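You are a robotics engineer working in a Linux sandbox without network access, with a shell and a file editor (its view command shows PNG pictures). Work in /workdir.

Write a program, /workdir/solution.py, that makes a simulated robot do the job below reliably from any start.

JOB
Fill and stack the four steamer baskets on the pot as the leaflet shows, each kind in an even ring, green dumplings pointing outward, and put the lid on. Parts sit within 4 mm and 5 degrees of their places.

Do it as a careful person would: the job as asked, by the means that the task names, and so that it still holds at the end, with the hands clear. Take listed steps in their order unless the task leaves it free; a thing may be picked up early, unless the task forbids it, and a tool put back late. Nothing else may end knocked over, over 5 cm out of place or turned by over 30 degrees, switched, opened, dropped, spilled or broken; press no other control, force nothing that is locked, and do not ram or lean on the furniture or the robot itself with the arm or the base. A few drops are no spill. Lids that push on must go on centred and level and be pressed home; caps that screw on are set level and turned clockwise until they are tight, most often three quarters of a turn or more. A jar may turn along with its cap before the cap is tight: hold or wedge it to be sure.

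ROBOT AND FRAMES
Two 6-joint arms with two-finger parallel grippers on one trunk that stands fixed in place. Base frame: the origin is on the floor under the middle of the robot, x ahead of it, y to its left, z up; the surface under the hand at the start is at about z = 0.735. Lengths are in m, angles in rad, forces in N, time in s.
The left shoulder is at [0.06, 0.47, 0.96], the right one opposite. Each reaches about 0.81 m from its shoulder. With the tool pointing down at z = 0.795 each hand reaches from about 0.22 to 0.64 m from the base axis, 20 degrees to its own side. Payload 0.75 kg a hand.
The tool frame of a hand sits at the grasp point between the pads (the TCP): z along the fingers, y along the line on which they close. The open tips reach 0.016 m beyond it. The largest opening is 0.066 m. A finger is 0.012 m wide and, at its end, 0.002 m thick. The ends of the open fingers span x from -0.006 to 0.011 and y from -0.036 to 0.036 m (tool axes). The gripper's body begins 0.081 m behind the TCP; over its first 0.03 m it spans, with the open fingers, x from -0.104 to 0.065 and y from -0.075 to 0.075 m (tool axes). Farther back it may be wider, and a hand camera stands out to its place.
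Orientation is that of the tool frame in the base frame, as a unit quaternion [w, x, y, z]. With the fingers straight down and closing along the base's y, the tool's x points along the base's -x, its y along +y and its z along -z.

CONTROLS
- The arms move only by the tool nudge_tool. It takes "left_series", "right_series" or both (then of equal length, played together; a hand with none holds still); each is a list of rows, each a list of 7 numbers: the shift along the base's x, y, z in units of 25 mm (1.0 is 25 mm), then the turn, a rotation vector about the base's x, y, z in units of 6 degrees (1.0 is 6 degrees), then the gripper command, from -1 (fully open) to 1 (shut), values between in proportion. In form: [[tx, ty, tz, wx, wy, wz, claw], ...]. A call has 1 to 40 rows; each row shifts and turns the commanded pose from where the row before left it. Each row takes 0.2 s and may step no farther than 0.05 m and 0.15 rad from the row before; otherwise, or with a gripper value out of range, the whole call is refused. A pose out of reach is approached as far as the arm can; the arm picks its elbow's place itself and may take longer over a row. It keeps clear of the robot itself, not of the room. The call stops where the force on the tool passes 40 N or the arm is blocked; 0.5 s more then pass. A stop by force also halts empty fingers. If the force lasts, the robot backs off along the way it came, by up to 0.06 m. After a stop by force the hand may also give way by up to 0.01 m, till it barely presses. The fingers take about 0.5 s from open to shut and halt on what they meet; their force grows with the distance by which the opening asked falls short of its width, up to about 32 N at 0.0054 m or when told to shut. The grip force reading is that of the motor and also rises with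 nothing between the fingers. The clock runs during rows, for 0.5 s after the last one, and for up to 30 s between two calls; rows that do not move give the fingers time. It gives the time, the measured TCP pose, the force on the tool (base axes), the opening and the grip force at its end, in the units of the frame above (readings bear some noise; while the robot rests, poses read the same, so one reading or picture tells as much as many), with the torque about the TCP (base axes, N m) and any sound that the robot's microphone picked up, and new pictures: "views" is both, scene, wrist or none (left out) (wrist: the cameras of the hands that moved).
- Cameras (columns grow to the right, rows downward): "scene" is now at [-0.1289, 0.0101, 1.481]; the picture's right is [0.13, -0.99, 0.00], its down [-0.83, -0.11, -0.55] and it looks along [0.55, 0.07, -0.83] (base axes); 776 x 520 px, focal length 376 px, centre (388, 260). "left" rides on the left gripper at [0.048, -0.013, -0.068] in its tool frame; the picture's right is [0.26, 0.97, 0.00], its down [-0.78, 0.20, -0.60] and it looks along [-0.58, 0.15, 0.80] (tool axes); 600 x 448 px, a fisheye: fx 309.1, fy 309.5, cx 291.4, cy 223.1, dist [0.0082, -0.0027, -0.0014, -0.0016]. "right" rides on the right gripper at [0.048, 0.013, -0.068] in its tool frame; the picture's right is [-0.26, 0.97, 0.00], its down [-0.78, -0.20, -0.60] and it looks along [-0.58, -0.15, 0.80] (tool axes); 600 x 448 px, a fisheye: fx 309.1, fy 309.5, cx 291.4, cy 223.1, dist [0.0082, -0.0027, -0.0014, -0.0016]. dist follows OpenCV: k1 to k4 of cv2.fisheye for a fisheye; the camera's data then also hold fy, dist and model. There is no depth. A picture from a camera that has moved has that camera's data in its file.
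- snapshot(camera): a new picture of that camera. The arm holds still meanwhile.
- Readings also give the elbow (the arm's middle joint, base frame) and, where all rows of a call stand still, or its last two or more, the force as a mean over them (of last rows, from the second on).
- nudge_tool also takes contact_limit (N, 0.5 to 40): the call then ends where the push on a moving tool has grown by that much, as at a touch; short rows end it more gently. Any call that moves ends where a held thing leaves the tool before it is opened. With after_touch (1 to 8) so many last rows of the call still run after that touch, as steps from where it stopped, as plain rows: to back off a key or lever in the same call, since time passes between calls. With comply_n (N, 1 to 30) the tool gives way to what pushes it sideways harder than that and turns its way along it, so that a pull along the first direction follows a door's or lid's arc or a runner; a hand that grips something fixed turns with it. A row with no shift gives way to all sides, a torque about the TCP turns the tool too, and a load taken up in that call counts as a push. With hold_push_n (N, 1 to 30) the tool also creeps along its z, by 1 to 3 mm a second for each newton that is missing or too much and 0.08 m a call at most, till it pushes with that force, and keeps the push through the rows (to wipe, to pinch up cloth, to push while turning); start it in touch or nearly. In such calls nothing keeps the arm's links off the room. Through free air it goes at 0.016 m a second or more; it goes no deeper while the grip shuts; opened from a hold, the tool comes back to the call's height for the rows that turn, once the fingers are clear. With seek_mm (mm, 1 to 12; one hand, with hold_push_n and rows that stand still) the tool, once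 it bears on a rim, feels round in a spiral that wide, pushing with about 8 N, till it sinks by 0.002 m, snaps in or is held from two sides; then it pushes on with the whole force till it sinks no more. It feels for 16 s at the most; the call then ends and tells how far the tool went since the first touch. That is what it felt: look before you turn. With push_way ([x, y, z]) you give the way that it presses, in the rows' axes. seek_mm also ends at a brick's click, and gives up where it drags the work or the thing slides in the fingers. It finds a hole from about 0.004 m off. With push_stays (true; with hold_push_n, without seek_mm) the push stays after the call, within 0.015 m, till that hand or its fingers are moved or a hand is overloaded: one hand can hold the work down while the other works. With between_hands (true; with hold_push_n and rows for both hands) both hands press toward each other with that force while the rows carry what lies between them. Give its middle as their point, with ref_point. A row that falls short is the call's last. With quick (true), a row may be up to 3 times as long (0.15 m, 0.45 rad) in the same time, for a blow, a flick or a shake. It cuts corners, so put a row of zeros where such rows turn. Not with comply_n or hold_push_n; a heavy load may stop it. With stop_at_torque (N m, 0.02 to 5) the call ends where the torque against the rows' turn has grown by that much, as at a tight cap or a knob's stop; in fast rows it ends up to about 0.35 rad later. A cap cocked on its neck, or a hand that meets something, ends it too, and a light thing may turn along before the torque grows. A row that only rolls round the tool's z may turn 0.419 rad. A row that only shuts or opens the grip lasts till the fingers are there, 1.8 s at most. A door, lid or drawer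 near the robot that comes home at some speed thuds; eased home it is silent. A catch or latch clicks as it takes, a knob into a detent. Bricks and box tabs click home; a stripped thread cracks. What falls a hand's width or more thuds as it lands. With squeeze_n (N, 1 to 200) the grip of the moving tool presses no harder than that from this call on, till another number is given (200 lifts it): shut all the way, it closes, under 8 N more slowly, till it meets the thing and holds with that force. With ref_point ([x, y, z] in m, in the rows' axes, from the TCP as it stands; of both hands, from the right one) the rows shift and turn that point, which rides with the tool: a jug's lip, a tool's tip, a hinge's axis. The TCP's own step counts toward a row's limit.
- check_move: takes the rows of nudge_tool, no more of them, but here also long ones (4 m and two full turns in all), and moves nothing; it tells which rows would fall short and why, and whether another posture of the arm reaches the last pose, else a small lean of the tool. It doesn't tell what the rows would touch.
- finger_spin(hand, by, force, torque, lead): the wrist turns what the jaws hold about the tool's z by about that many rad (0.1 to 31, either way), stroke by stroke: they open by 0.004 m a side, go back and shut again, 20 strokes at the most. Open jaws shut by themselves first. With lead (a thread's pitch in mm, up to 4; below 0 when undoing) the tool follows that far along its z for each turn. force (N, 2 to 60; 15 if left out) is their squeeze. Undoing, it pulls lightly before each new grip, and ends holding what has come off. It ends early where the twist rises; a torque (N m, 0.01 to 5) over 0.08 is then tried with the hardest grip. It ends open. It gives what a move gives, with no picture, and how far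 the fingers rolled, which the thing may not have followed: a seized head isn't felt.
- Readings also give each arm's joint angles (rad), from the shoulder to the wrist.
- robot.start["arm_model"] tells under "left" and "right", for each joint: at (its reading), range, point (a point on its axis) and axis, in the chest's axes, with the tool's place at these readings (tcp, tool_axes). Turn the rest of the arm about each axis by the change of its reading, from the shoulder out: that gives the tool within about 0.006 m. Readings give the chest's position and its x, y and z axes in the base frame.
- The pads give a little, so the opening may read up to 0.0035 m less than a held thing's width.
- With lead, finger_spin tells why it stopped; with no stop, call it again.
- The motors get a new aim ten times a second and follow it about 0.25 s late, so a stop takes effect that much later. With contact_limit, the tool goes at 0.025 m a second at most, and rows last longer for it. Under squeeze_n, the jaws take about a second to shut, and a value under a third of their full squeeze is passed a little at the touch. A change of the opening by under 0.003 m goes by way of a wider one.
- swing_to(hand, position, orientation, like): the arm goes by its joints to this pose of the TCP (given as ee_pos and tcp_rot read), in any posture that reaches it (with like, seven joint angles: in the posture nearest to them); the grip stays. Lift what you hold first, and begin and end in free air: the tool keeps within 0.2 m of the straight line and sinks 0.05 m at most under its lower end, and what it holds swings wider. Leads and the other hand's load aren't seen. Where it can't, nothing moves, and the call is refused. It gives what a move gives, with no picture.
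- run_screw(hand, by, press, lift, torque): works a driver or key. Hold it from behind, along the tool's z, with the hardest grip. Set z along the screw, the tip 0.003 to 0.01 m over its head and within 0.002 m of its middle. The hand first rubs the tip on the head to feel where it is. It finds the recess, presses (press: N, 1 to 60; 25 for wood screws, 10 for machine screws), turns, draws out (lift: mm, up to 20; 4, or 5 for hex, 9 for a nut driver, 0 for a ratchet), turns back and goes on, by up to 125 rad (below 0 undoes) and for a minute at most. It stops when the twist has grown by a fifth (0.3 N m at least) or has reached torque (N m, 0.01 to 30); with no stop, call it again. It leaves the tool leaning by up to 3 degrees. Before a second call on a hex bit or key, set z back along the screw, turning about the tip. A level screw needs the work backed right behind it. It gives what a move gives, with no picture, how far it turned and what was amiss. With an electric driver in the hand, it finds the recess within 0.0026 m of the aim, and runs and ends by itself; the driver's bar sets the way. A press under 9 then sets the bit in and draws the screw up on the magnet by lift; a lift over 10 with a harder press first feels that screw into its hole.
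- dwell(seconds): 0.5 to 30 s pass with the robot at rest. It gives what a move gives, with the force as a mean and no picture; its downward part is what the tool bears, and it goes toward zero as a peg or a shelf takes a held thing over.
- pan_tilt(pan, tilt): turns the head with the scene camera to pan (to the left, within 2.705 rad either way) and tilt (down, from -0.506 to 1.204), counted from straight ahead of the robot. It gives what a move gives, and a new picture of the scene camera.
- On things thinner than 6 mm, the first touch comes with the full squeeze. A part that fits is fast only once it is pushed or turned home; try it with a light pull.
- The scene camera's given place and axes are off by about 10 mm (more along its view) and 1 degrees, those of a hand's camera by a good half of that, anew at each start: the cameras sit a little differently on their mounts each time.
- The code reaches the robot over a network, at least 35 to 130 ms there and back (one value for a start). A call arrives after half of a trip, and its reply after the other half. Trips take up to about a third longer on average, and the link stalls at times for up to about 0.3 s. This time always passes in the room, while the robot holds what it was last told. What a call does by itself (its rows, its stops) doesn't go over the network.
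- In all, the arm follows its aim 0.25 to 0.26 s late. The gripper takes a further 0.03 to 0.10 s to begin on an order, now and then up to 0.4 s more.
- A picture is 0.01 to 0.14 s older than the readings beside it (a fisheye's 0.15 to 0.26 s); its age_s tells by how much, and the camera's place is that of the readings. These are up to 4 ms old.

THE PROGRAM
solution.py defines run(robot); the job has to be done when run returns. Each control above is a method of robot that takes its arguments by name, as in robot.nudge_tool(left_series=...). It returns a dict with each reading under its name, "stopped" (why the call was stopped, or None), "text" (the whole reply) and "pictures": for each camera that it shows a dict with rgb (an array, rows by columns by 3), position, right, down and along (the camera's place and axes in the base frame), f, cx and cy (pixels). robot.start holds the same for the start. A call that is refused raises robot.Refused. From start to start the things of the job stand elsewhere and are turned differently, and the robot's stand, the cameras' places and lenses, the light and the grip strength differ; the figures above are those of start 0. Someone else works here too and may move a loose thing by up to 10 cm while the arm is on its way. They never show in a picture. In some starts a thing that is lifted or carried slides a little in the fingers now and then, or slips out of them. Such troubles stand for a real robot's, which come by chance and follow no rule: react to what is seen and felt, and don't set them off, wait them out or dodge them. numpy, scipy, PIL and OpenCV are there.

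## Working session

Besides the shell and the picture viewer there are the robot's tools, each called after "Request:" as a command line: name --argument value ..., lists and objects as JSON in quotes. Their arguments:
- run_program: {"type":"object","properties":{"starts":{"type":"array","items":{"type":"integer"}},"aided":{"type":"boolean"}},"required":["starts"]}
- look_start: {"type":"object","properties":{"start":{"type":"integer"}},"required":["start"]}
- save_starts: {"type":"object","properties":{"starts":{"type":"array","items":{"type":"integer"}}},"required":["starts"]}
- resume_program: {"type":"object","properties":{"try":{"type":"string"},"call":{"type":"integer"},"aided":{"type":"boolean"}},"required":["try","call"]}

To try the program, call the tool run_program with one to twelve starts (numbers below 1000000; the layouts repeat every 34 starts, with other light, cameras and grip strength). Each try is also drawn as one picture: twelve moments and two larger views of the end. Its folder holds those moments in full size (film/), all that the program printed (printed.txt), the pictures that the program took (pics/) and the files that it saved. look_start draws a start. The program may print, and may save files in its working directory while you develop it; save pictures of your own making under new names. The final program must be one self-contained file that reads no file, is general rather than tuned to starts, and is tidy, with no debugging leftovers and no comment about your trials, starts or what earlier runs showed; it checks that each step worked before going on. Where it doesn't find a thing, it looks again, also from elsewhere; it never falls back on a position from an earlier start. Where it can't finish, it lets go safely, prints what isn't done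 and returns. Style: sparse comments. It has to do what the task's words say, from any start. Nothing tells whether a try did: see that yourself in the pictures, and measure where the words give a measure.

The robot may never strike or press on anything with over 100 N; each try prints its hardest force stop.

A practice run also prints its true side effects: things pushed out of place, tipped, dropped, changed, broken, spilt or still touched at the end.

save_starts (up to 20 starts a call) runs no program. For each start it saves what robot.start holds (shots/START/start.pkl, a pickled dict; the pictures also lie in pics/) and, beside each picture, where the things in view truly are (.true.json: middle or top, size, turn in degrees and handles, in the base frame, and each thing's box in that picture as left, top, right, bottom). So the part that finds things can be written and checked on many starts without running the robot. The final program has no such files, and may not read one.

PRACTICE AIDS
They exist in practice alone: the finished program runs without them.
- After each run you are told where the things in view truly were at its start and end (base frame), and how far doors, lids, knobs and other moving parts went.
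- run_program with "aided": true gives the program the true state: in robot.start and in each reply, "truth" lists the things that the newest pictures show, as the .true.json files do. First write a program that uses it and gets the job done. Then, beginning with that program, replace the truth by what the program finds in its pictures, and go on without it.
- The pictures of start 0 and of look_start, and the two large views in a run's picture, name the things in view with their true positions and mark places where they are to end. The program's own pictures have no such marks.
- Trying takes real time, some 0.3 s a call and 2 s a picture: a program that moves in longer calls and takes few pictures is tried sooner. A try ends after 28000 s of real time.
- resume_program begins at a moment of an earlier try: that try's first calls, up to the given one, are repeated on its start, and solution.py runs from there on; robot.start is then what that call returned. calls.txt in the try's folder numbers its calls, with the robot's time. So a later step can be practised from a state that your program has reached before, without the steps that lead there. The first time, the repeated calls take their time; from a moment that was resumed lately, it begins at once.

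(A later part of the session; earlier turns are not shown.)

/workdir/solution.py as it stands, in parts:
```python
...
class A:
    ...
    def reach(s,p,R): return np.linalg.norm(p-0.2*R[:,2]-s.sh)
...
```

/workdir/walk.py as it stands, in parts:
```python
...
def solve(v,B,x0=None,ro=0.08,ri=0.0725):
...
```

```bash
cd /workdir; mkdir -p src; cat > src/a_geom.py <<'E'
"""Fills and stacks four steamer baskets on their pot and puts the lid on."""
from dataclasses import dataclass, field

import cv2
import numpy as np
from scipy.optimize import least_squares
from scipy.spatial.transform import Rotation

UP = np.array([0.0, 0.0, 1.0])
MAT = 0.747
OPEN = 0.066


class Trouble(Exception):
    pass


# ---------------------------------------------------------------- geometry

def turn(vector):
    return cv2.Rodrigues(np.array(vector, float))[0]


def rotvec(matrix):
    return Rotation.from_matrix(matrix).as_rotvec()


def wrap(angle, period=2 * np.pi):
    return (angle + period / 2) % period - period / 2


def unit(v):
    return v / (np.linalg.norm(v, axis=-1, keepdims=True) + 1e-12)


def way(angle):
    return np.stack([np.cos(angle), np.sin(angle), np.zeros_like(angle)], -1)


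def bearing(v):
    return np.arctan2(v[1], v[0])


def apart(a, b):
    return np.hypot(a[0] - b[0], a[1] - b[1])


def at_height(p, z):
    return np.array([p[0], p[1], z])


def compass(count):
    return way(np.arange(count) * 2 * np.pi / count)


def facing(yaw, lean=0.0):
    """Fingers down and the camera looking along yaw; lean swings the tips that way."""
    return turn(yaw * UP) @ turn([0, -lean, 0]) @ np.diag([-1.0, 1.0, -1.0])


E
cat > src/c_arm.py <<'E'
# ---------------------------------------------------------------- arms

JOINTS = [0, 1, 3, 4, 5, 6]
PLAY = np.array([0.0022, 0.012, 0.008, 0.002, 0.003, 0.003])  # friction dead band of each joint
WRIST_REACH = 0.586


class Arm:
    """Poses are those of the real fingers: the readings corrected by self.errors."""

    def __init__(self, robot, side):
        self.robot, self.side = robot, side
        start = robot.start
        model = start["arm_model"][side]
        chest, axes = np.array(start["chest position"]), np.array(start["chest axes"])
        self.zero = np.array(model["at"])[JOINTS]
        self.limits = np.array(model["range"])[JOINTS]
        self.axes = unit(np.array(model["axis"])[JOINTS] @ axes)
        self.pivots = np.array(model["point"])[JOINTS] @ axes + chest
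        self.tcp = np.array(model["tcp"]) @ axes + chest
        self.tool = Rotation.from_matrix((np.array(model["tool_axes"]) @ axes).T).as_matrix()
        self.shoulder = self.pivots[1]
        self.errors = np.zeros(15)  # joint offsets, shift of the base, shift of the tool, turn of the camera
        self.slack = np.zeros(6)
        self.claw = -1.0
        self.read(start)
        picture = start["pictures"][side]
        p, R = self.chain(self.q)[:2]
        self.eye = R.T @ (picture["position"] - p)
        self.eye_axes = R.T @ camera_axes(picture)

    def chain(self, q):
        R, t, axes, pivots = np.eye(3), np.zeros(3), [], []
        for axis, pivot, angle in zip(self.axes, self.pivots, q - self.zero):
            axes.append(R @ axis)
            pivots.append(R @ pivot + t)
            step = turn(axis * angle)
            t = t + R @ (pivot - step @ pivot)
            R = R @ step
        p = R @ self.tcp + t
        axes, pivots = np.array(axes), np.array(pivots)
        return p, R @ self.tool, np.vstack([np.cross(axes, p - pivots).T, axes.T]), pivots

    def hand(self, q, errors=None):
        errors = self.errors if errors is None else errors
        p, R, J, pivots = self.chain(q + errors[:6])
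        return p + errors[6:9] + R @ errors[9:12], R, J, pivots

    def camera(self, q, errors=None):
        errors = self.errors if errors is None else errors
        p, R = self.hand(q, errors)[:2]
        return p + R @ self.eye, R @ turn(errors[12:]) @ self.eye_axes

    def read(self, reply):
        q = np.array(reply[self.side + "_joint angles"])[JOINTS]
        p, _, J, _ = self.chain(q)
        J = J[:3]
        self.q = q + J.T @ np.linalg.solve(J @ J.T + 0.01 * np.eye(3), reply[self.side + "_ee_pos"] - p)
        self.p, self.R = self.hand(self.q)[:2]
        self.width = reply[self.side + "_gripper_width"]
        self.force = np.array(reply[self.side + "_force"])

    def joints(self, p, R):
        """The joint readings that give this pose, or None if it is out of reach."""
        wrist = p - 0.2 * R[:, 2] - self.shoulder - self.errors[6:9]
        if not 0.17 < np.linalg.norm(wrist) < WRIST_REACH:
            return None
        heading = bearing(wrist)
        elbow = 2 * np.arccos(np.linalg.norm(wrist) / 0.606)
        rise = np.arcsin(unit(wrist)[2])
        roll = wrap(bearing(R[:, 1]) - np.pi / 2 - heading)
        q = np.array([-heading, 1.37 - rise - elbow / 2, elbow, 0, 1.57 + rise - elbow / 2, roll])
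        for _ in range(20):
            here, axes, J, _ = self.hand(q)
            miss = np.r_[p - here, rotvec(R @ axes.T)]
            if np.abs(miss).max() < 2e-5:
                inside = (q > self.limits[:, 0] + 0.06) & (q < self.limits[:, 1] - 0.06)
                return q if inside.all() else None
            step = np.linalg.solve(J.T @ J + 1e-6 * np.eye(6), J.T @ miss)
            q = q + step * min(1, 0.4 / np.abs(step).max())
        return None

    def play(self, rows, **options):
        for first in range(0, len(rows), 40):
            series = [[float(x) for x in row] + [self.claw] for row in rows[first:first + 40]]
            reply = self.robot.nudge_tool(**{self.side + "_series": series}, **options)
            self.read(reply)
            if reply["stopped"]:
                break
        return reply

    def follow(self, aims, pace, **options):
        """Leads the commanded pose along straight lines through these joint angles."""
        path = [self.q + self.slack] + list(aims)
        p, R = self.chain(path[0])[:2]
        rows = []
        for a, b in zip(path, path[1:]):
            begin, end = p, self.chain(b)[0]
            swing = max(np.abs(b - a)[3:].max(), abs((b - a)[5] - (b - a)[0])) * 1.15
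            count = int(np.ceil(max(np.linalg.norm(end - begin) / pace, swing / 0.14, 0.01)))
            shares = np.linspace(0, 1, count + 1)[1:]
            if count > 2:
                shares = np.cumsum([0.35] + [1] * count + [0.35]) / (count + 0.7)
            for share in shares:
                next_p, next_R = begin + (end - begin) * share, self.chain(a + (b - a) * share)[1]
                spin = rotvec(next_R @ R.T)
                parts = int(np.linalg.norm(spin) / 0.149) + 1
                rows += [np.r_[(next_p - p) / 0.025, spin / np.radians(6)] / parts] * parts
                p, R = next_p, next_R
        return self.play(rows + [np.zeros(6)], **options)

    def move(self, *poses, pace=0.035, within=None, **options):
        """Goes through the poses; with within (m) it trims the last one. False if the arm was stopped."""
        aims = [self.joints(p, R) for p, R in poses]
        if any(q is None for q in aims):
            raise Trouble(f"a pose is out of the {self.side} arm's reach")
        goal, (p, R) = aims[-1], poses[-1]
        for _ in range(4 if within else 1):
            before = self.q
            step = goal - (aims[-2] if len(aims) > 1 else before)
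            if np.abs(step).max() > 0.1:
                last = self.hand(goal - step)[0]
                shift = self.hand(goal)[2] @ step
                step = np.linalg.solve(self.hand(goal)[2], np.r_[p - last, shift[3:]])
            slack = np.where(np.abs(step) > 0.001, PLAY * np.sign(step), self.slack)
            stopped = self.follow(aims[:-1] + [goal + slack], pace, **options)["stopped"]
            if stopped:
                self.slack = np.zeros(6)
                return False
            slid = (np.abs(self.q - before) > 0.003) & (np.abs(step) > 0.003)
            self.slack = np.where(slid, slack, np.clip(goal + slack - self.q, -PLAY, PLAY))
            aims = [goal]
            if within and np.linalg.norm(p - self.p) < within and np.linalg.norm(rotvec(R @ self.R.T)) < 10 * within:
                break
        return True

    def set_fingers(self, width, **options):
        self.claw = float(np.clip(1 - 2 * width / OPEN, -1, 1))
        self.play([np.zeros(6)] * 2, **options)


E
cat > src/t_survey.py <<'E'
import pickle
def camera_axes(picture):
    return Rotation.from_matrix(np.array([picture["right"], picture["down"], picture["along"]]).T).as_matrix()
def run(robot):
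    L,R=Arm(robot,'left'),Arm(robot,'right'); log=[]
    def snap(a,tag,cam=None):
        o=robot.snapshot(camera=cam or a.side); log.append(dict(tag=tag,side=cam or a.side,q=a.q,width=a.width,pic=o['pictures'][cam or a.side],truth=o.get('truth')))
    def mv(a,p,Rm,**k):
        ok=a.move((np.array(p),Rm),**k); log.append(dict(tag='move',side=a.side,err=a.p-p,rerr=rotvec(Rm@a.R.T),ok=ok))
    mv(L,[0.33,0.56,1.1],facing(0)); mv(R,[0.33,-0.48,1.1],facing(0))
    o=robot.pan_tilt(pan=0.12,tilt=0.92); log.append(dict(tag='scene',side='scene',pic=o['pictures']['scene'],truth=o.get('truth')))
    for a,c,zs in ((L,np.array([0.46,0.35,0]),(0.95,1.04)),(R,np.array([0.43,-0.24,0]),(0.89,0.96))):
        h=bearing(c-a.shoulder)
        for k,y in enumerate((-2.3,-1.15,0,1.15,2.3)):
            mv(a,c-0.075*way(h+y)+UP*zs[k%2],facing(h+y)); snap(a,'cal')
        if a is L:
            mv(a,[0.36,0.17,0.95],facing(-0.7)); snap(a,'pot'); mv(L,[0.33,0.5,1.05],facing(0))
        else:
            mv(a,[0.46,-0.2,0.88],facing(0.4)); snap(a,'far')
    pickle.dump(dict(log=log,start=robot.start),open('log.pkl','wb'))
    print('stops',sum(not l.get('ok',True) for l in log),'err',np.round(np.sqrt(np.mean([l['err']**2 for l in log if 'err' in l],0))*1000,1),np.round(np.sqrt(np.mean([l['rerr']**2 for l in log if 'err' in l],0))*57,2))
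E
cat src/a_geom.py src/c_arm.py src/t_survey.py > solution.py
cat > fake.py <<'E'
import sys; sys.path.insert(0,'/workdir')
from geo import start
import solution as S, numpy as np, time
class F:
    start=start(0)
a=S.Arm(F,'left'); print(a.q,a.p,a.eye)
t=time.time()
for p,y,l in (([0.3,0.05,1.05],0,0),([0.4,0.3,0.8],2.0,0),([0.6,0.4,0.8],0,0.6),([0.35,0,0.76],-2.5,-0.2),([0.38,0.2,1.06],2.3,-0.2)): print(a.joints(np.array(p),S.facing(y,l)))
print(time.time()-t)
E
python3 fake.py
```

```text
[ 1.07643786e+00  4.18463752e-01  9.91224866e-01 -2.35601467e-04
  1.74952675e+00  1.07200009e+00] [0.28280175 0.05737126 1.05829404] [ 0.04815794 -0.01167803 -0.06744254]
[1.05199693e+00 4.64889005e-01 9.44172471e-01 7.07595367e-04
 1.73304529e+00 1.05091281e+00]
[4.64180738e-01 3.93951945e-01 1.97276134e+00 7.65269916e-04
 7.74393803e-01 2.46250496e+00]
[ 0.1629664   0.59822563  1.74515443 -0.42210765  0.22443703  0.5466352 ]
[ 1.08975399  0.98333713  1.00245377 -0.21311442  1.19625494 -1.32918352]
[0.68688805 0.06649357 1.50292024 0.03143712 1.37397146 2.98262882]
0.0044896602630615234
```

Request:
run_program --starts '[0,1,2,3,4,9,13,16,20,24,27,33]' --aided true

```text
start 0: the program crashed; ended at 36 s after 16 calls; force stops 0; side effects: none; picture: runs/009_start0/film.png
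truly, at the start (base frame, m): steamer pot middle [0.542, 0.025, 0.784], turned -90.0 degrees; bamboo steamer basket middle [0.378, 0.387, 0.774], turned -90.0 degrees; frozen white bun middle [0.31, -0.122, 0.763], turned -3.0 degrees; frozen white bun middle [0.34, -0.215, 0.763], turned -9.0 degrees; frozen white bun middle [0.318, -0.324, 0.763], turned -83.0 degrees; bamboo steamer basket middle [0.378, 0.207, 0.774], turned -53.0 degrees; frozen yellow corn cone middle [0.395, -0.153, 0.764], turned -81.0 degrees; frozen yellow corn cone middle [0.42, -0.215, 0.764], turned -2.0 degrees; frozen yellow corn cone middle [0.42, -0.295, 0.764], turned -9.0 degrees; frozen yellow corn cone middle [0.42, -0.375, 0.764], turned -3.0 degrees; bamboo steamer basket middle [0.604, 0.42, 0.774], turned -166.0 degrees; frozen green dumpling middle [0.5, -0.135, 0.761], turned 8.0 degrees; frozen green dumpling middle [0.489, -0.206, 0.761], turned -126.0 degrees; frozen green dumpling middle [0.309, -0.383, 0.761], turned -13.0 degrees; frozen green dumpling middle [0.488, -0.368, 0.761], turned 101.0 degrees; bamboo steamer basket middle [0.556, 0.207, 0.774], turned 21.0 degrees
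truly, at the end (base frame, m): steamer pot middle [0.542, 0.025, 0.784], turned -90.0 degrees; bamboo steamer basket middle [0.378, 0.387, 0.774], turned -90.0 degrees; frozen white bun middle [0.31, -0.122, 0.763], turned -3.0 degrees; frozen white bun middle [0.34, -0.215, 0.763], turned -9.0 degrees; frozen white bun middle [0.318, -0.324, 0.763], turned -83.0 degrees; bamboo steamer basket middle [0.378, 0.207, 0.774], turned -53.0 degrees; frozen yellow corn cone middle [0.395, -0.153, 0.764], turned -81.0 degrees; frozen yellow corn cone middle [0.42, -0.215, 0.764], turned -2.0 degrees; frozen yellow corn cone middle [0.42, -0.295, 0.764], turned -9.0 degrees; frozen yellow corn cone middle [0.42, -0.375, 0.764], turned -3.0 degrees; bamboo steamer basket middle [0.604, 0.42, 0.774], turned -166.0 degrees; frozen green dumpling middle [0.5, -0.135, 0.761], turned 8.0 degrees; frozen green dumpling middle [0.489, -0.206, 0.761], turned -126.0 degrees; frozen green dumpling middle [0.309, -0.383, 0.761], turned -13.0 degrees; frozen green dumpling middle [0.488, -0.368, 0.761], turned 101.0 degrees; bamboo steamer basket middle [0.556, 0.207, 0.774], turned 21.0 degrees
Traceback (most recent call last):
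  File "solution.py", line 216, in run
    mv(a,c-0.075*way(h+y)+UP*zs[k%2],facing(h+y)); snap(a,'cal')
    ~~^^^^^^^^^^^^^^^^^^^^^^^^^^^^^^^^^^^^^^^^^^^
  File "solution.py", line 210, in mv
    ok=a.move((np.array(p),Rm),**k); log.append(dict(tag='move',side=a.side,err=a.p-p,rerr=rotvec(Rm@a.R.T),ok=ok))
  File "solution.py", line 176, in move
    raise Trouble(f"a pose is out of the {self.side} arm's reach")
<run_path>.Trouble: a pose is out of the right arm's reach

start 1: the program crashed; ended at 37 s after 16 calls; force stops 0; side effects: none; picture: runs/009_start1/film.png
truly, at the start (base frame, m): steamer pot middle [0.542, 0.125, 0.784], turned -90.0 degrees; bamboo steamer basket middle [0.378, 0.487, 0.774], turned -90.0 degrees; frozen white bun middle [0.34, -0.035, 0.763], turned 0.0 degrees; frozen white bun middle [0.319, -0.127, 0.763], turned 4.0 degrees; frozen white bun middle [0.301, -0.195, 0.763], turned 24.0 degrees; bamboo steamer basket middle [0.378, 0.307, 0.774], turned -53.0 degrees; frozen yellow corn cone middle [0.597, -0.248, 0.764], turned -88.0 degrees; frozen yellow corn cone middle [0.42, -0.115, 0.764], turned -3.0 degrees; frozen yellow corn cone middle [0.42, -0.195, 0.764], turned -9.0 degrees; frozen yellow corn cone middle [0.42, -0.275, 0.764], turned -3.0 degrees; bamboo steamer basket middle [0.586, 0.583, 0.773], turned 30.0 degrees; frozen green dumpling middle [0.531, -0.054, 0.761], turned 158.0 degrees; frozen green dumpling middle [0.484, -0.132, 0.761], turned 149.0 degrees; frozen green dumpling middle [0.502, -0.276, 0.761], turned -170.0 degrees; frozen green dumpling middle [0.339, -0.29, 0.761], turned 115.0 degrees; bamboo steamer basket middle [0.556, 0.307, 0.774], turned 21.0 degrees
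truly, at the end (base frame, m): steamer pot middle [0.542, 0.125, 0.784], turned -90.0 degrees; bamboo steamer basket middle [0.378, 0.487, 0.774], turned -90.0 degrees; frozen white bun middle [0.34, -0.035, 0.763], turned 0.0 degrees; frozen white bun middle [0.319, -0.127, 0.763], turned 4.0 degrees; frozen white bun middle [0.301, -0.195, 0.763], turned 24.0 degrees; bamboo steamer basket middle [0.378, 0.307, 0.774], turned -53.0 degrees; frozen yellow corn cone middle [0.597, -0.248, 0.764], turned -88.0 degrees; frozen yellow corn cone middle [0.42, -0.115, 0.764], turned -3.0 degrees; frozen yellow corn cone middle [0.42, -0.195, 0.764], turned -9.0 degrees; frozen yellow corn cone middle [0.42, -0.275, 0.764], turned -3.0 degrees; bamboo steamer basket middle [0.586, 0.583, 0.773], turned 30.0 degrees; frozen green dumpling middle [0.531, -0.054, 0.761], turned 158.0 degrees; frozen green dumpling middle [0.484, -0.132, 0.761], turned 149.0 degrees; frozen green dumpling middle [0.502, -0.276, 0.761], turned -170.0 degrees; frozen green dumpling middle [0.339, -0.29, 0.761], turned 115.0 degrees; bamboo steamer basket middle [0.556, 0.307, 0.774], turned 21.0 degrees
Traceback (most recent call last):
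  File "solution.py", line 216, in run
    mv(a,c-0.075*way(h+y)+UP*zs[k%2],facing(h+y)); snap(a,'cal')
    ~~^^^^^^^^^^^^^^^^^^^^^^^^^^^^^^^^^^^^^^^^^^^
  File "solution.py", line 210, in mv
    ok=a.move((np.array(p),Rm),**k); log.append(dict(tag='move',side=a.side,err=a.p-p,rerr=rotvec(Rm@a.R.T),ok=ok))
  File "solution.py", line 176, in move
    raise Trouble(f"a pose is out of the {self.side} arm's reach")
<run_path>.Trouble: a pose is out of the right arm's reach

start 2: the program crashed; ended at 37 s after 16 calls; force stops 0; side effects: none; picture: runs/009_start2/film.png
truly, at the start (base frame, m): steamer pot middle [0.542, 0.125, 0.784], turned -90.0 degrees; bamboo steamer basket middle [0.354, 0.536, 0.774], turned -163.0 degrees; frozen white bun middle [0.34, -0.035, 0.763], turned 0.0 degrees; frozen white bun middle [0.324, -0.11, 0.763], turned -157.0 degrees; frozen white bun middle [0.34, -0.195, 0.763], turned -5.0 degrees; bamboo steamer basket middle [0.378, 0.307, 0.774], turned -53.0 degrees; frozen yellow corn cone middle [0.42, -0.035, 0.764], turned 8.0 degrees; frozen yellow corn cone middle [0.42, -0.115, 0.764], turned -3.0 degrees; frozen yellow corn cone middle [0.42, -0.195, 0.764], turned -9.0 degrees; frozen yellow corn cone middle [0.42, -0.275, 0.764], turned -3.0 degrees; bamboo steamer basket middle [0.619, 0.531, 0.774], turned 17.0 degrees; frozen green dumpling middle [0.517, -0.02, 0.761], turned 148.0 degrees; frozen green dumpling middle [0.53, -0.131, 0.761], turned 103.0 degrees; frozen green dumpling middle [0.594, -0.035, 0.761], turned 48.0 degrees; frozen green dumpling middle [0.579, -0.219, 0.761], turned -165.0 degrees; bamboo steamer basket middle [0.556, 0.307, 0.774], turned 21.0 degrees
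truly, at the end (base frame, m): steamer pot middle [0.542, 0.125, 0.784], turned -90.0 degrees; bamboo steamer basket middle [0.354, 0.536, 0.774], turned -163.0 degrees; frozen white bun middle [0.34, -0.035, 0.763], turned 0.0 degrees; frozen white bun middle [0.324, -0.11, 0.763], turned -157.0 degrees; frozen white bun middle [0.34, -0.195, 0.763], turned -5.0 degrees; bamboo steamer basket middle [0.378, 0.307, 0.774], turned -53.0 degrees; frozen yellow corn cone middle [0.42, -0.035, 0.764], turned 8.0 degrees; frozen yellow corn cone middle [0.42, -0.115, 0.764], turned -3.0 degrees; frozen yellow corn cone middle [0.42, -0.195, 0.764], turned -9.0 degrees; frozen yellow corn cone middle [0.42, -0.275, 0.764], turned -3.0 degrees; bamboo steamer basket middle [0.619, 0.531, 0.774], turned 17.0 degrees; frozen green dumpling middle [0.517, -0.02, 0.761], turned 148.0 degrees; frozen green dumpling middle [0.53, -0.131, 0.761], turned 103.0 degrees; frozen green dumpling middle [0.594, -0.035, 0.761], turned 48.0 degrees; frozen green dumpling middle [0.579, -0.219, 0.761], turned -165.0 degrees; bamboo steamer basket middle [0.556, 0.307, 0.774], turned 21.0 degrees
Traceback (most recent call last):
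  File "solution.py", line 216, in run
    mv(a,c-0.075*way(h+y)+UP*zs[k%2],facing(h+y)); snap(a,'cal')
    ~~^^^^^^^^^^^^^^^^^^^^^^^^^^^^^^^^^^^^^^^^^^^
  File "solution.py", line 210, in mv
    ok=a.move((np.array(p),Rm),**k); log.append(dict(tag='move',side=a.side,err=a.p-p,rerr=rotvec(Rm@a.R.T),ok=ok))
  File "solution.py", line 176, in move
    raise Trouble(f"a pose is out of the {self.side} arm's reach")
<run_path>.Trouble: a pose is out of the right arm's reach

start 3: the program crashed; ended at 36 s after 16 calls; force stops 0; side effects: none; picture: runs/009_start3/film.png
truly, at the start (base frame, m): steamer pot middle [0.542, 0.125, 0.784], turned -90.0 degrees; bamboo steamer basket middle [0.364, 0.565, 0.774], turned 123.0 degrees; frozen white bun middle [0.352, -0.301, 0.763], turned 179.0 degrees; frozen white bun middle [0.34, -0.115, 0.763], turned -9.0 degrees; frozen white bun middle [0.34, -0.195, 0.763], turned -5.0 degrees; bamboo steamer basket middle [0.378, 0.307, 0.774], turned -53.0 degrees; frozen yellow corn cone middle [0.51, -0.101, 0.764], turned 81.0 degrees; frozen yellow corn cone middle [0.42, -0.115, 0.764], turned -3.0 degrees; frozen yellow corn cone middle [0.42, -0.195, 0.764], turned -9.0 degrees; frozen yellow corn cone middle [0.42, -0.275, 0.764], turned -3.0 degrees; bamboo steamer basket middle [0.595, 0.536, 0.774], turned 17.0 degrees; frozen green dumpling middle [0.479, -0.029, 0.761], turned 140.0 degrees; frozen green dumpling middle [0.586, -0.038, 0.761], turned 11.0 degrees; frozen green dumpling middle [0.516, -0.201, 0.761], turned -38.0 degrees; frozen green dumpling middle [0.406, -0.048, 0.761], turned -138.0 degrees; bamboo steamer basket middle [0.556, 0.307, 0.774], turned 21.0 degrees
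truly, at the end (base frame, m): steamer pot middle [0.542, 0.125, 0.784], turned -90.0 degrees; bamboo steamer basket middle [0.364, 0.565, 0.774], turned 123.0 degrees; frozen white bun middle [0.352, -0.301, 0.763], turned 179.0 degrees; frozen white bun middle [0.34, -0.115, 0.763], turned -9.0 degrees; frozen white bun middle [0.34, -0.195, 0.763], turned -5.0 degrees; bamboo steamer basket middle [0.378, 0.307, 0.774], turned -53.0 degrees; frozen yellow corn cone middle [0.51, -0.101, 0.764], turned 81.0 degrees; frozen yellow corn cone middle [0.42, -0.115, 0.764], turned -3.0 degrees; frozen yellow corn cone middle [0.42, -0.195, 0.764], turned -9.0 degrees; frozen yellow corn cone middle [0.42, -0.275, 0.764], turned -3.0 degrees; bamboo steamer basket middle [0.595, 0.536, 0.774], turned 17.0 degrees; frozen green dumpling middle [0.479, -0.029, 0.761], turned 140.0 degrees; frozen green dumpling middle [0.586, -0.038, 0.761], turned 11.0 degrees; frozen green dumpling middle [0.516, -0.201, 0.761], turned -38.0 degrees; frozen green dumpling middle [0.406, -0.048, 0.761], turned -138.0 degrees; bamboo steamer basket middle [0.556, 0.307, 0.774], turned 21.0 degrees
Traceback (most recent call last):
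  File "solution.py", line 216, in run
    mv(a,c-0.075*way(h+y)+UP*zs[k%2],facing(h+y)); snap(a,'cal')
    ~~^^^^^^^^^^^^^^^^^^^^^^^^^^^^^^^^^^^^^^^^^^^
  File "solution.py", line 210, in mv
    ok=a.move((np.array(p),Rm),**k); log.append(dict(tag='move',side=a.side,err=a.p-p,rerr=rotvec(Rm@a.R.T),ok=ok))
  File "solution.py", line 176, in move
    raise Trouble(f"a pose is out of the {self.side} arm's reach")
<run_path>.Trouble: a pose is out of the right arm's reach

start 4: the program crashed; ended at 37 s after 16 calls; force stops 0; side effects: none; picture: runs/009_start4/film.png
truly, at the start (base frame, m): steamer pot middle [0.594, 0.078, 0.784], turned -90.0 degrees; bamboo steamer basket middle [0.428, 0.439, 0.774], turned -90.0 degrees; frozen white bun middle [0.393, -0.083, 0.763], turned 0.0 degrees; frozen white bun middle [0.409, -0.331, 0.763], turned 79.0 degrees; frozen white bun middle [0.393, -0.243, 0.763], turned -5.0 degrees; bamboo steamer basket middle [0.429, 0.259, 0.774], turned -53.0 degrees; frozen yellow corn cone middle [0.363, -0.152, 0.764], turned -41.0 degrees; frozen yellow corn cone middle [0.473, -0.163, 0.764], turned -2.0 degrees; frozen yellow corn cone middle [0.473, -0.243, 0.764], turned -9.0 degrees; frozen yellow corn cone middle [0.474, -0.323, 0.764], turned -2.0 degrees; bamboo steamer basket middle [0.606, 0.44, 0.774], turned -16.0 degrees; frozen green dumpling middle [0.583, -0.072, 0.761], turned 97.0 degrees; frozen green dumpling middle [0.547, -0.14, 0.761], turned -29.0 degrees; frozen green dumpling middle [0.559, -0.221, 0.761], turned 145.0 degrees; frozen green dumpling middle [0.554, -0.322, 0.761], turned -8.0 degrees; bamboo steamer basket middle [0.607, 0.26, 0.774], turned 21.0 degrees
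truly, at the end (base frame, m): steamer pot middle [0.594, 0.078, 0.784], turned -90.0 degrees; bamboo steamer basket middle [0.428, 0.439, 0.774], turned -90.0 degrees; frozen white bun middle [0.393, -0.083, 0.763], turned 0.0 degrees; frozen white bun middle [0.409, -0.331, 0.763], turned 79.0 degrees; frozen white bun middle [0.393, -0.243, 0.763], turned -5.0 degrees; bamboo steamer basket middle [0.429, 0.259, 0.774], turned -53.0 degrees; frozen yellow corn cone middle [0.363, -0.152, 0.764], turned -41.0 degrees; frozen yellow corn cone middle [0.473, -0.163, 0.764], turned -2.0 degrees; frozen yellow corn cone middle [0.473, -0.243, 0.764], turned -9.0 degrees; frozen yellow corn cone middle [0.474, -0.323, 0.764], turned -2.0 degrees; bamboo steamer basket middle [0.606, 0.44, 0.774], turned -16.0 degrees; frozen green dumpling middle [0.583, -0.072, 0.761], turned 97.0 degrees; frozen green dumpling middle [0.547, -0.14, 0.761], turned -29.0 degrees; frozen green dumpling middle [0.559, -0.221, 0.761], turned 145.0 degrees; frozen green dumpling middle [0.554, -0.322, 0.761], turned -8.0 degrees; bamboo steamer basket middle [0.607, 0.26, 0.774], turned 21.0 degrees
Traceback (most recent call last):
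  File "solution.py", line 216, in run
    mv(a,c-0.075*way(h+y)+UP*zs[k%2],facing(h+y)); snap(a,'cal')
    ~~^^^^^^^^^^^^^^^^^^^^^^^^^^^^^^^^^^^^^^^^^^^
  File "solution.py", line 210, in mv
    ok=a.move((np.array(p),Rm),**k); log.append(dict(tag='move',side=a.side,err=a.p-p,rerr=rotvec(Rm@a.R.T),ok=ok))
  File "solution.py", line 176, in move
    raise Trouble(f"a pose is out of the {self.side} arm's reach")
<run_path>.Trouble: a pose is out of the right arm's reach

start 9: the program crashed; ended at 37 s after 16 calls; force stops 0; side effects: none; picture: runs/009_start9/film.png
truly, at the start (base frame, m): steamer pot middle [0.542, 0.125, 0.784], turned -90.0 degrees; bamboo steamer basket middle [0.358, 0.588, 0.773], turned -37.0 degrees; frozen white bun middle [0.296, -0.032, 0.763], turned 101.0 degrees; frozen white bun middle [0.312, -0.118, 0.763], turned 110.0 degrees; frozen white bun middle [0.34, -0.195, 0.763], turned -5.0 degrees; bamboo steamer basket middle [0.378, 0.307, 0.774], turned -53.0 degrees; frozen yellow corn cone middle [0.376, -0.013, 0.764], turned -36.0 degrees; frozen yellow corn cone middle [0.42, -0.115, 0.764], turned -3.0 degrees; frozen yellow corn cone middle [0.42, -0.195, 0.764], turned -9.0 degrees; frozen yellow corn cone middle [0.42, -0.275, 0.764], turned -3.0 degrees; bamboo steamer basket middle [0.621, 0.549, 0.774], turned 116.0 degrees; frozen green dumpling middle [0.477, -0.08, 0.761], turned -102.0 degrees; frozen green dumpling middle [0.303, -0.29, 0.761], turned 98.0 degrees; frozen green dumpling middle [0.586, -0.113, 0.761], turned -62.0 degrees; frozen green dumpling middle [0.51, -0.237, 0.761], turned 77.0 degrees; bamboo steamer basket middle [0.556, 0.307, 0.774], turned 21.0 degrees
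truly, at the end (base frame, m): steamer pot middle [0.542, 0.125, 0.784], turned -90.0 degrees; bamboo steamer basket middle [0.358, 0.588, 0.773], turned -37.0 degrees; frozen white bun middle [0.296, -0.032, 0.763], turned 101.0 degrees; frozen white bun middle [0.312, -0.118, 0.763], turned 110.0 degrees; frozen white bun middle [0.34, -0.195, 0.763], turned -5.0 degrees; bamboo steamer basket middle [0.378, 0.307, 0.774], turned -53.0 degrees; frozen yellow corn cone middle [0.376, -0.013, 0.764], turned -36.0 degrees; frozen yellow corn cone middle [0.42, -0.115, 0.764], turned -3.0 degrees; frozen yellow corn cone middle [0.42, -0.195, 0.764], turned -9.0 degrees; frozen yellow corn cone middle [0.42, -0.275, 0.764], turned -3.0 degrees; bamboo steamer basket middle [0.621, 0.549, 0.774], turned 116.0 degrees; frozen green dumpling middle [0.477, -0.08, 0.761], turned -102.0 degrees; frozen green dumpling middle [0.303, -0.29, 0.761], turned 98.0 degrees; frozen green dumpling middle [0.586, -0.113, 0.761], turned -62.0 degrees; frozen green dumpling middle [0.51, -0.237, 0.761], turned 77.0 degrees; bamboo steamer basket middle [0.556, 0.307, 0.774], turned 21.0 degrees
Traceback (most recent call last):
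  File "solution.py", line 216, in run
    mv(a,c-0.075*way(h+y)+UP*zs[k%2],facing(h+y)); snap(a,'cal')
    ~~^^^^^^^^^^^^^^^^^^^^^^^^^^^^^^^^^^^^^^^^^^^
  File "solution.py", line 210, in mv
    ok=a.move((np.array(p),Rm),**k); log.append(dict(tag='move',side=a.side,err=a.p-p,rerr=rotvec(Rm@a.R.T),ok=ok))
  File "solution.py", line 176, in move
    raise Trouble(f"a pose is out of the {self.side} arm's reach")
<run_path>.Trouble: a pose is out of the right arm's reach

start 13: the program crashed; ended at 36 s after 16 calls; force stops 0; side effects: none; picture: runs/009_start13/film.png
truly, at the start (base frame, m): steamer pot middle [0.542, 0.125, 0.784], turned -90.0 degrees; bamboo steamer basket middle [0.369, 0.564, 0.774], turned 86.0 degrees; frozen white bun middle [0.334, -0.096, 0.763], turned -74.0 degrees; frozen white bun middle [0.511, -0.178, 0.763], turned -138.0 degrees; frozen white bun middle [0.309, -0.188, 0.763], turned 12.0 degrees; bamboo steamer basket middle [0.378, 0.307, 0.774], turned -53.0 degrees; frozen yellow corn cone middle [0.42, -0.035, 0.764], turned 8.0 degrees; frozen yellow corn cone middle [0.42, -0.115, 0.764], turned -3.0 degrees; frozen yellow corn cone middle [0.42, -0.195, 0.764], turned -9.0 degrees; frozen yellow corn cone middle [0.42, -0.275, 0.764], turned -3.0 degrees; bamboo steamer basket middle [0.575, 0.522, 0.774], turned 5.0 degrees; frozen green dumpling middle [0.494, -0.022, 0.761], turned 154.0 degrees; frozen green dumpling middle [0.5, -0.115, 0.761], turned 6.0 degrees; frozen green dumpling middle [0.531, -0.273, 0.761], turned -18.0 degrees; frozen green dumpling middle [0.304, -0.269, 0.761], turned -119.0 degrees; bamboo steamer basket middle [0.556, 0.307, 0.774], turned 21.0 degrees
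truly, at the end (base frame, m): steamer pot middle [0.542, 0.125, 0.784], turned -90.0 degrees; bamboo steamer basket middle [0.369, 0.564, 0.774], turned 86.0 degrees; frozen white bun middle [0.334, -0.096, 0.763], turned -74.0 degrees; frozen white bun middle [0.511, -0.178, 0.763], turned -138.0 degrees; frozen white bun middle [0.309, -0.188, 0.763], turned 12.0 degrees; bamboo steamer basket middle [0.378, 0.307, 0.774], turned -53.0 degrees; frozen yellow corn cone middle [0.42, -0.035, 0.764], turned 8.0 degrees; frozen yellow corn cone middle [0.42, -0.115, 0.764], turned -3.0 degrees; frozen yellow corn cone middle [0.42, -0.195, 0.764], turned -9.0 degrees; frozen yellow corn cone middle [0.42, -0.275, 0.764], turned -3.0 degrees; bamboo steamer basket middle [0.575, 0.522, 0.774], turned 5.0 degrees; frozen green dumpling middle [0.494, -0.022, 0.761], turned 154.0 degrees; frozen green dumpling middle [0.5, -0.115, 0.761], turned 6.0 degrees; frozen green dumpling middle [0.531, -0.273, 0.761], turned -18.0 degrees; frozen green dumpling middle [0.304, -0.269, 0.761], turned -119.0 degrees; bamboo steamer basket middle [0.556, 0.307, 0.774], turned 21.0 degrees
Traceback (most recent call last):
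  File "solution.py", line 216, in run
    mv(a,c-0.075*way(h+y)+UP*zs[k%2],facing(h+y)); snap(a,'cal')
    ~~^^^^^^^^^^^^^^^^^^^^^^^^^^^^^^^^^^^^^^^^^^^
  File "solution.py", line 210, in mv
    ok=a.move((np.array(p),Rm),**k); log.append(dict(tag='move',side=a.side,err=a.p-p,rerr=rotvec(Rm@a.R.T),ok=ok))
  File "solution.py", line 176, in move
    raise Trouble(f"a pose is out of the {self.side} arm's reach")
<run_path>.Trouble: a pose is out of the right arm's reach

start 16: the program crashed; ended at 37 s after 16 calls; force stops 0; side effects: none; picture: runs/009_start16/film.png
truly, at the start (base frame, m): steamer pot middle [0.542, 0.025, 0.784], turned -90.0 degrees; bamboo steamer basket middle [0.343, 0.458, 0.774], turned -16.0 degrees; frozen white bun middle [0.302, -0.123, 0.763], turned -172.0 degrees; frozen white bun middle [0.313, -0.2, 0.763], turned 83.0 degrees; frozen white bun middle [0.34, -0.295, 0.763], turned -5.0 degrees; bamboo steamer basket middle [0.378, 0.207, 0.774], turned -53.0 degrees; frozen yellow corn cone middle [0.404, -0.153, 0.764], turned -162.0 degrees; frozen yellow corn cone middle [0.42, -0.215, 0.764], turned -2.0 degrees; frozen yellow corn cone middle [0.42, -0.295, 0.764], turned -9.0 degrees; frozen yellow corn cone middle [0.42, -0.375, 0.764], turned -3.0 degrees; bamboo steamer basket middle [0.634, 0.435, 0.774], turned -2.0 degrees; frozen green dumpling middle [0.5, -0.135, 0.761], turned 8.0 degrees; frozen green dumpling middle [0.518, -0.197, 0.761], turned -116.0 degrees; frozen green dumpling middle [0.34, -0.366, 0.761], turned -104.0 degrees; frozen green dumpling middle [0.5, -0.332, 0.761], turned -75.0 degrees; bamboo steamer basket middle [0.556, 0.207, 0.774], turned 21.0 degrees
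truly, at the end (base frame, m): steamer pot middle [0.542, 0.025, 0.784], turned -90.0 degrees; bamboo steamer basket middle [0.343, 0.458, 0.774], turned -16.0 degrees; frozen white bun middle [0.302, -0.123, 0.763], turned -172.0 degrees; frozen white bun middle [0.313, -0.2, 0.763], turned 83.0 degrees; frozen white bun middle [0.34, -0.295, 0.763], turned -5.0 degrees; bamboo steamer basket middle [0.378, 0.207, 0.774], turned -53.0 degrees; frozen yellow corn cone middle [0.404, -0.153, 0.764], turned -162.0 degrees; frozen yellow corn cone middle [0.42, -0.215, 0.764], turned -2.0 degrees; frozen yellow corn cone middle [0.42, -0.295, 0.764], turned -9.0 degrees; frozen yellow corn cone middle [0.42, -0.375, 0.764], turned -3.0 degrees; bamboo steamer basket middle [0.634, 0.435, 0.774], turned -2.0 degrees; frozen green dumpling middle [0.5, -0.135, 0.761], turned 8.0 degrees; frozen green dumpling middle [0.518, -0.197, 0.761], turned -116.0 degrees; frozen green dumpling middle [0.34, -0.366, 0.761], turned -104.0 degrees; frozen green dumpling middle [0.5, -0.332, 0.761], turned -75.0 degrees; bamboo steamer basket middle [0.556, 0.207, 0.774], turned 21.0 degrees
Traceback (most recent call last):
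  File "solution.py", line 216, in run
    mv(a,c-0.075*way(h+y)+UP*zs[k%2],facing(h+y)); snap(a,'cal')
    ~~^^^^^^^^^^^^^^^^^^^^^^^^^^^^^^^^^^^^^^^^^^^
  File "solution.py", line 210, in mv
    ok=a.move((np.array(p),Rm),**k); log.append(dict(tag='move',side=a.side,err=a.p-p,rerr=rotvec(Rm@a.R.T),ok=ok))
  File "solution.py", line 176, in move
    raise Trouble(f"a pose is out of the {self.side} arm's reach")
<run_path>.Trouble: a pose is out of the right arm's reach

start 20: the program crashed; ended at 37 s after 16 calls; force stops 0; side effects: none; picture: runs/009_start20/film.png
truly, at the start (base frame, m): steamer pot middle [0.592, 0.175, 0.784], turned -90.0 degrees; bamboo steamer basket middle [0.424, 0.578, 0.774], turned 4.0 degrees; frozen white bun middle [0.361, 0.034, 0.763], turned -31.0 degrees; frozen white bun middle [0.347, -0.222, 0.763], turned -50.0 degrees; frozen white bun middle [0.39, -0.145, 0.763], turned -5.0 degrees; bamboo steamer basket middle [0.428, 0.357, 0.774], turned -53.0 degrees; frozen yellow corn cone middle [0.47, 0.015, 0.764], turned 8.0 degrees; frozen yellow corn cone middle [0.47, -0.065, 0.764], turned -3.0 degrees; frozen yellow corn cone middle [0.47, -0.145, 0.764], turned -9.0 degrees; frozen yellow corn cone middle [0.47, -0.225, 0.764], turned -3.0 degrees; bamboo steamer basket middle [0.679, 0.578, 0.774], turned -89.0 degrees; frozen green dumpling middle [0.55, 0.015, 0.761], turned 8.0 degrees; frozen green dumpling middle [0.354, -0.089, 0.761], turned -170.0 degrees; frozen green dumpling middle [0.563, -0.163, 0.761], turned 180.0 degrees; frozen green dumpling middle [0.629, -0.002, 0.761], turned 42.0 degrees; bamboo steamer basket middle [0.606, 0.357, 0.774], turned 21.0 degrees
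truly, at the end (base frame, m): steamer pot middle [0.592, 0.175, 0.784], turned -90.0 degrees; bamboo steamer basket middle [0.424, 0.578, 0.774], turned 4.0 degrees; frozen white bun middle [0.361, 0.034, 0.763], turned -31.0 degrees; frozen white bun middle [0.347, -0.222, 0.763], turned -50.0 degrees; frozen white bun middle [0.39, -0.145, 0.763], turned -5.0 degrees; bamboo steamer basket middle [0.428, 0.357, 0.774], turned -53.0 degrees; frozen yellow corn cone middle [0.47, 0.015, 0.764], turned 8.0 degrees; frozen yellow corn cone middle [0.47, -0.065, 0.764], turned -3.0 degrees; frozen yellow corn cone middle [0.47, -0.145, 0.764], turned -9.0 degrees; frozen yellow corn cone middle [0.47, -0.225, 0.764], turned -3.0 degrees; bamboo steamer basket middle [0.679, 0.578, 0.774], turned -89.0 degrees; frozen green dumpling middle [0.55, 0.015, 0.761], turned 8.0 degrees; frozen green dumpling middle [0.354, -0.089, 0.761], turned -170.0 degrees; frozen green dumpling middle [0.563, -0.163, 0.761], turned 180.0 degrees; frozen green dumpling middle [0.629, -0.002, 0.761], turned 42.0 degrees; bamboo steamer basket middle [0.606, 0.357, 0.774], turned 21.0 degrees
Traceback (most recent call last):
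  File "solution.py", line 216, in run
    mv(a,c-0.075*way(h+y)+UP*zs[k%2],facing(h+y)); snap(a,'cal')
    ~~^^^^^^^^^^^^^^^^^^^^^^^^^^^^^^^^^^^^^^^^^^^
  File "solution.py", line 210, in mv
    ok=a.move((np.array(p),Rm),**k); log.append(dict(tag='move',side=a.side,err=a.p-p,rerr=rotvec(Rm@a.R.T),ok=ok))
  File "solution.py", line 176, in move
    raise Trouble(f"a pose is out of the {self.side} arm's reach")
<run_path>.Trouble: a pose is out of the right arm's reach

start 24: the program crashed; ended at 36 s after 16 calls; force stops 0; side effects: none; picture: runs/009_start24/film.png
truly, at the start (base frame, m): steamer pot middle [0.541, 0.033, 0.784], turned -90.0 degrees; bamboo steamer basket middle [0.375, 0.394, 0.774], turned -90.0 degrees; frozen white bun middle [0.514, -0.387, 0.763], turned 145.0 degrees; frozen white bun middle [0.34, -0.208, 0.763], turned -8.0 degrees; frozen white bun middle [0.341, -0.288, 0.763], turned -5.0 degrees; bamboo steamer basket middle [0.376, 0.214, 0.774], turned -53.0 degrees; frozen yellow corn cone middle [0.42, -0.127, 0.764], turned 8.0 degrees; frozen yellow corn cone middle [0.42, -0.207, 0.764], turned -2.0 degrees; frozen yellow corn cone middle [0.421, -0.287, 0.764], turned -9.0 degrees; frozen yellow corn cone middle [0.421, -0.367, 0.764], turned -2.0 degrees; bamboo steamer basket middle [0.587, 0.464, 0.774], turned 55.0 degrees; frozen green dumpling middle [0.492, -0.117, 0.761], turned 32.0 degrees; frozen green dumpling middle [0.5, -0.207, 0.761], turned 6.0 degrees; frozen green dumpling middle [0.514, -0.305, 0.761], turned 103.0 degrees; frozen green dumpling middle [0.29, -0.35, 0.761], turned 149.0 degrees; bamboo steamer basket middle [0.658, 0.237, 0.774], turned 94.0 degrees
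truly, at the end (base frame, m): steamer pot middle [0.541, 0.033, 0.784], turned -90.0 degrees; bamboo steamer basket middle [0.375, 0.394, 0.774], turned -90.0 degrees; frozen white bun middle [0.514, -0.387, 0.763], turned 145.0 degrees; frozen white bun middle [0.34, -0.208, 0.763], turned -8.0 degrees; frozen white bun middle [0.341, -0.288, 0.763], turned -5.0 degrees; bamboo steamer basket middle [0.376, 0.214, 0.774], turned -53.0 degrees; frozen yellow corn cone middle [0.42, -0.127, 0.764], turned 8.0 degrees; frozen yellow corn cone middle [0.42, -0.207, 0.764], turned -2.0 degrees; frozen yellow corn cone middle [0.421, -0.287, 0.764], turned -9.0 degrees; frozen yellow corn cone middle [0.421, -0.367, 0.764], turned -2.0 degrees; bamboo steamer basket middle [0.587, 0.464, 0.774], turned 55.0 degrees; frozen green dumpling middle [0.492, -0.117, 0.761], turned 32.0 degrees; frozen green dumpling middle [0.5, -0.207, 0.761], turned 6.0 degrees; frozen green dumpling middle [0.514, -0.305, 0.761], turned 103.0 degrees; frozen green dumpling middle [0.29, -0.35, 0.761], turned 149.0 degrees; bamboo steamer basket middle [0.658, 0.237, 0.774], turned 94.0 degrees
Traceback (most recent call last):
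  File "solution.py", line 216, in run
    mv(a,c-0.075*way(h+y)+UP*zs[k%2],facing(h+y)); snap(a,'cal')
    ~~^^^^^^^^^^^^^^^^^^^^^^^^^^^^^^^^^^^^^^^^^^^
  File "solution.py", line 210, in mv
    ok=a.move((np.array(p),Rm),**k); log.append(dict(tag='move',side=a.side,err=a.p-p,rerr=rotvec(Rm@a.R.T),ok=ok))
  File "solution.py", line 176, in move
    raise Trouble(f"a pose is out of the {self.side} arm's reach")
<run_path>.Trouble: a pose is out of the right arm's reach

start 27: the program crashed; ended at 36 s after 16 calls; force stops 0; side effects: none; picture: runs/009_start27/film.png
truly, at the start (base frame, m): steamer pot middle [0.541, 0.145, 0.784], turned -90.0 degrees; bamboo steamer basket middle [0.357, 0.576, 0.774], turned -176.0 degrees; frozen white bun middle [0.326, -0.027, 0.763], turned -6.0 degrees; frozen white bun middle [0.338, -0.094, 0.763], turned -9.0 degrees; frozen white bun middle [0.338, -0.174, 0.763], turned -5.0 degrees; bamboo steamer basket middle [0.377, 0.328, 0.774], turned -53.0 degrees; frozen yellow corn cone middle [0.418, -0.014, 0.764], turned 7.0 degrees; frozen yellow corn cone middle [0.418, -0.094, 0.764], turned -3.0 degrees; frozen yellow corn cone middle [0.418, -0.174, 0.764], turned -9.0 degrees; frozen yellow corn cone middle [0.418, -0.254, 0.764], turned -3.0 degrees; bamboo steamer basket middle [0.537, 0.545, 0.774], turned 179.0 degrees; frozen green dumpling middle [0.483, -0.026, 0.761], turned -155.0 degrees; frozen green dumpling middle [0.498, -0.095, 0.761], turned 6.0 degrees; frozen green dumpling middle [0.502, -0.21, 0.761], turned 54.0 degrees; frozen green dumpling middle [0.348, -0.242, 0.761], turned 56.0 degrees; bamboo steamer basket middle [0.555, 0.327, 0.774], turned 21.0 degrees
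truly, at the end (base frame, m): steamer pot middle [0.541, 0.145, 0.784], turned -90.0 degrees; bamboo steamer basket middle [0.357, 0.576, 0.774], turned -176.0 degrees; frozen white bun middle [0.326, -0.027, 0.763], turned -6.0 degrees; frozen white bun middle [0.338, -0.094, 0.763], turned -9.0 degrees; frozen white bun middle [0.338, -0.174, 0.763], turned -5.0 degrees; bamboo steamer basket middle [0.377, 0.328, 0.774], turned -53.0 degrees; frozen yellow corn cone middle [0.418, -0.014, 0.764], turned 7.0 degrees; frozen yellow corn cone middle [0.418, -0.094, 0.764], turned -3.0 degrees; frozen yellow corn cone middle [0.418, -0.174, 0.764], turned -9.0 degrees; frozen yellow corn cone middle [0.418, -0.254, 0.764], turned -3.0 degrees; bamboo steamer basket middle [0.537, 0.545, 0.774], turned 179.0 degrees; frozen green dumpling middle [0.483, -0.026, 0.761], turned -155.0 degrees; frozen green dumpling middle [0.498, -0.095, 0.761], turned 6.0 degrees; frozen green dumpling middle [0.502, -0.21, 0.761], turned 54.0 degrees; frozen green dumpling middle [0.348, -0.242, 0.761], turned 56.0 degrees; bamboo steamer basket middle [0.555, 0.327, 0.774], turned 21.0 degrees
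Traceback (most recent call last):
  File "solution.py", line 216, in run
    mv(a,c-0.075*way(h+y)+UP*zs[k%2],facing(h+y)); snap(a,'cal')
    ~~^^^^^^^^^^^^^^^^^^^^^^^^^^^^^^^^^^^^^^^^^^^
  File "solution.py", line 210, in mv
    ok=a.move((np.array(p),Rm),**k); log.append(dict(tag='move',side=a.side,err=a.p-p,rerr=rotvec(Rm@a.R.T),ok=ok))
  File "solution.py", line 176, in move
    raise Trouble(f"a pose is out of the {self.side} arm's reach")
<run_path>.Trouble: a pose is out of the right arm's reach

start 33: the program crashed; ended at 37 s after 16 calls; force stops 0; side effects: none; picture: runs/009_start33/film.png
truly, at the start (base frame, m): steamer pot middle [0.542, 0.125, 0.784], turned -90.0 degrees; bamboo steamer basket middle [0.378, 0.487, 0.774], turned -90.0 degrees; frozen white bun middle [0.309, -0.044, 0.763], turned 175.0 degrees; frozen white bun middle [0.348, -0.288, 0.763], turned -13.0 degrees; frozen white bun middle [0.311, -0.111, 0.763], turned -101.0 degrees; bamboo steamer basket middle [0.378, 0.307, 0.774], turned -53.0 degrees; frozen yellow corn cone middle [0.443, -0.017, 0.764], turned -102.0 degrees; frozen yellow corn cone middle [0.42, -0.115, 0.764], turned -3.0 degrees; frozen yellow corn cone middle [0.42, -0.195, 0.764], turned -9.0 degrees; frozen yellow corn cone middle [0.42, -0.275, 0.764], turned -3.0 degrees; bamboo steamer basket middle [0.602, 0.569, 0.774], turned 4.0 degrees; frozen green dumpling middle [0.514, -0.019, 0.761], turned -31.0 degrees; frozen green dumpling middle [0.5, -0.115, 0.761], turned 6.0 degrees; frozen green dumpling middle [0.5, -0.195, 0.761], turned -5.0 degrees; frozen green dumpling middle [0.5, -0.275, 0.761], turned -9.0 degrees; bamboo steamer basket middle [0.556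, 0.307, 0.774], turned 21.0 degrees
truly, at the end (base frame, m): steamer pot middle [0.542, 0.125, 0.784], turned -90.0 degrees; bamboo steamer basket middle [0.378, 0.487, 0.774], turned -90.0 degrees; frozen white bun middle [0.309, -0.044, 0.763], turned 175.0 degrees; frozen white bun middle [0.348, -0.288, 0.763], turned -13.0 degrees; frozen white bun middle [0.311, -0.111, 0.763], turned -101.0 degrees; bamboo steamer basket middle [0.378, 0.307, 0.774], turned -53.0 degrees; frozen yellow corn cone middle [0.443, -0.017, 0.764], turned -102.0 degrees; frozen yellow corn cone middle [0.42, -0.115, 0.764], turned -3.0 degrees; frozen yellow corn cone middle [0.42, -0.195, 0.764], turned -9.0 degrees; frozen yellow corn cone middle [0.42, -0.275, 0.764], turned -3.0 degrees; bamboo steamer basket middle [0.602, 0.569, 0.774], turned 4.0 degrees; frozen green dumpling middle [0.514, -0.019, 0.761], turned -31.0 degrees; frozen green dumpling middle [0.5, -0.115, 0.761], turned 6.0 degrees; frozen green dumpling middle [0.5, -0.195, 0.761], turned -5.0 degrees; frozen green dumpling middle [0.5, -0.275, 0.761], turned -9.0 degrees; bamboo steamer basket middle [0.556, 0.307, 0.774], turned 21.0 degrees
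Traceback (most recent call last):
  File "solution.py", line 216, in run
    mv(a,c-0.075*way(h+y)+UP*zs[k%2],facing(h+y)); snap(a,'cal')
    ~~^^^^^^^^^^^^^^^^^^^^^^^^^^^^^^^^^^^^^^^^^^^
  File "solution.py", line 210, in mv
    ok=a.move((np.array(p),Rm),**k); log.append(dict(tag='move',side=a.side,err=a.p-p,rerr=rotvec(Rm@a.R.T),ok=ok))
  File "solution.py", line 176, in move
    raise Trouble(f"a pose is out of the {self.side} arm's reach")
<run_path>.Trouble: a pose is out of the right arm's reach
```

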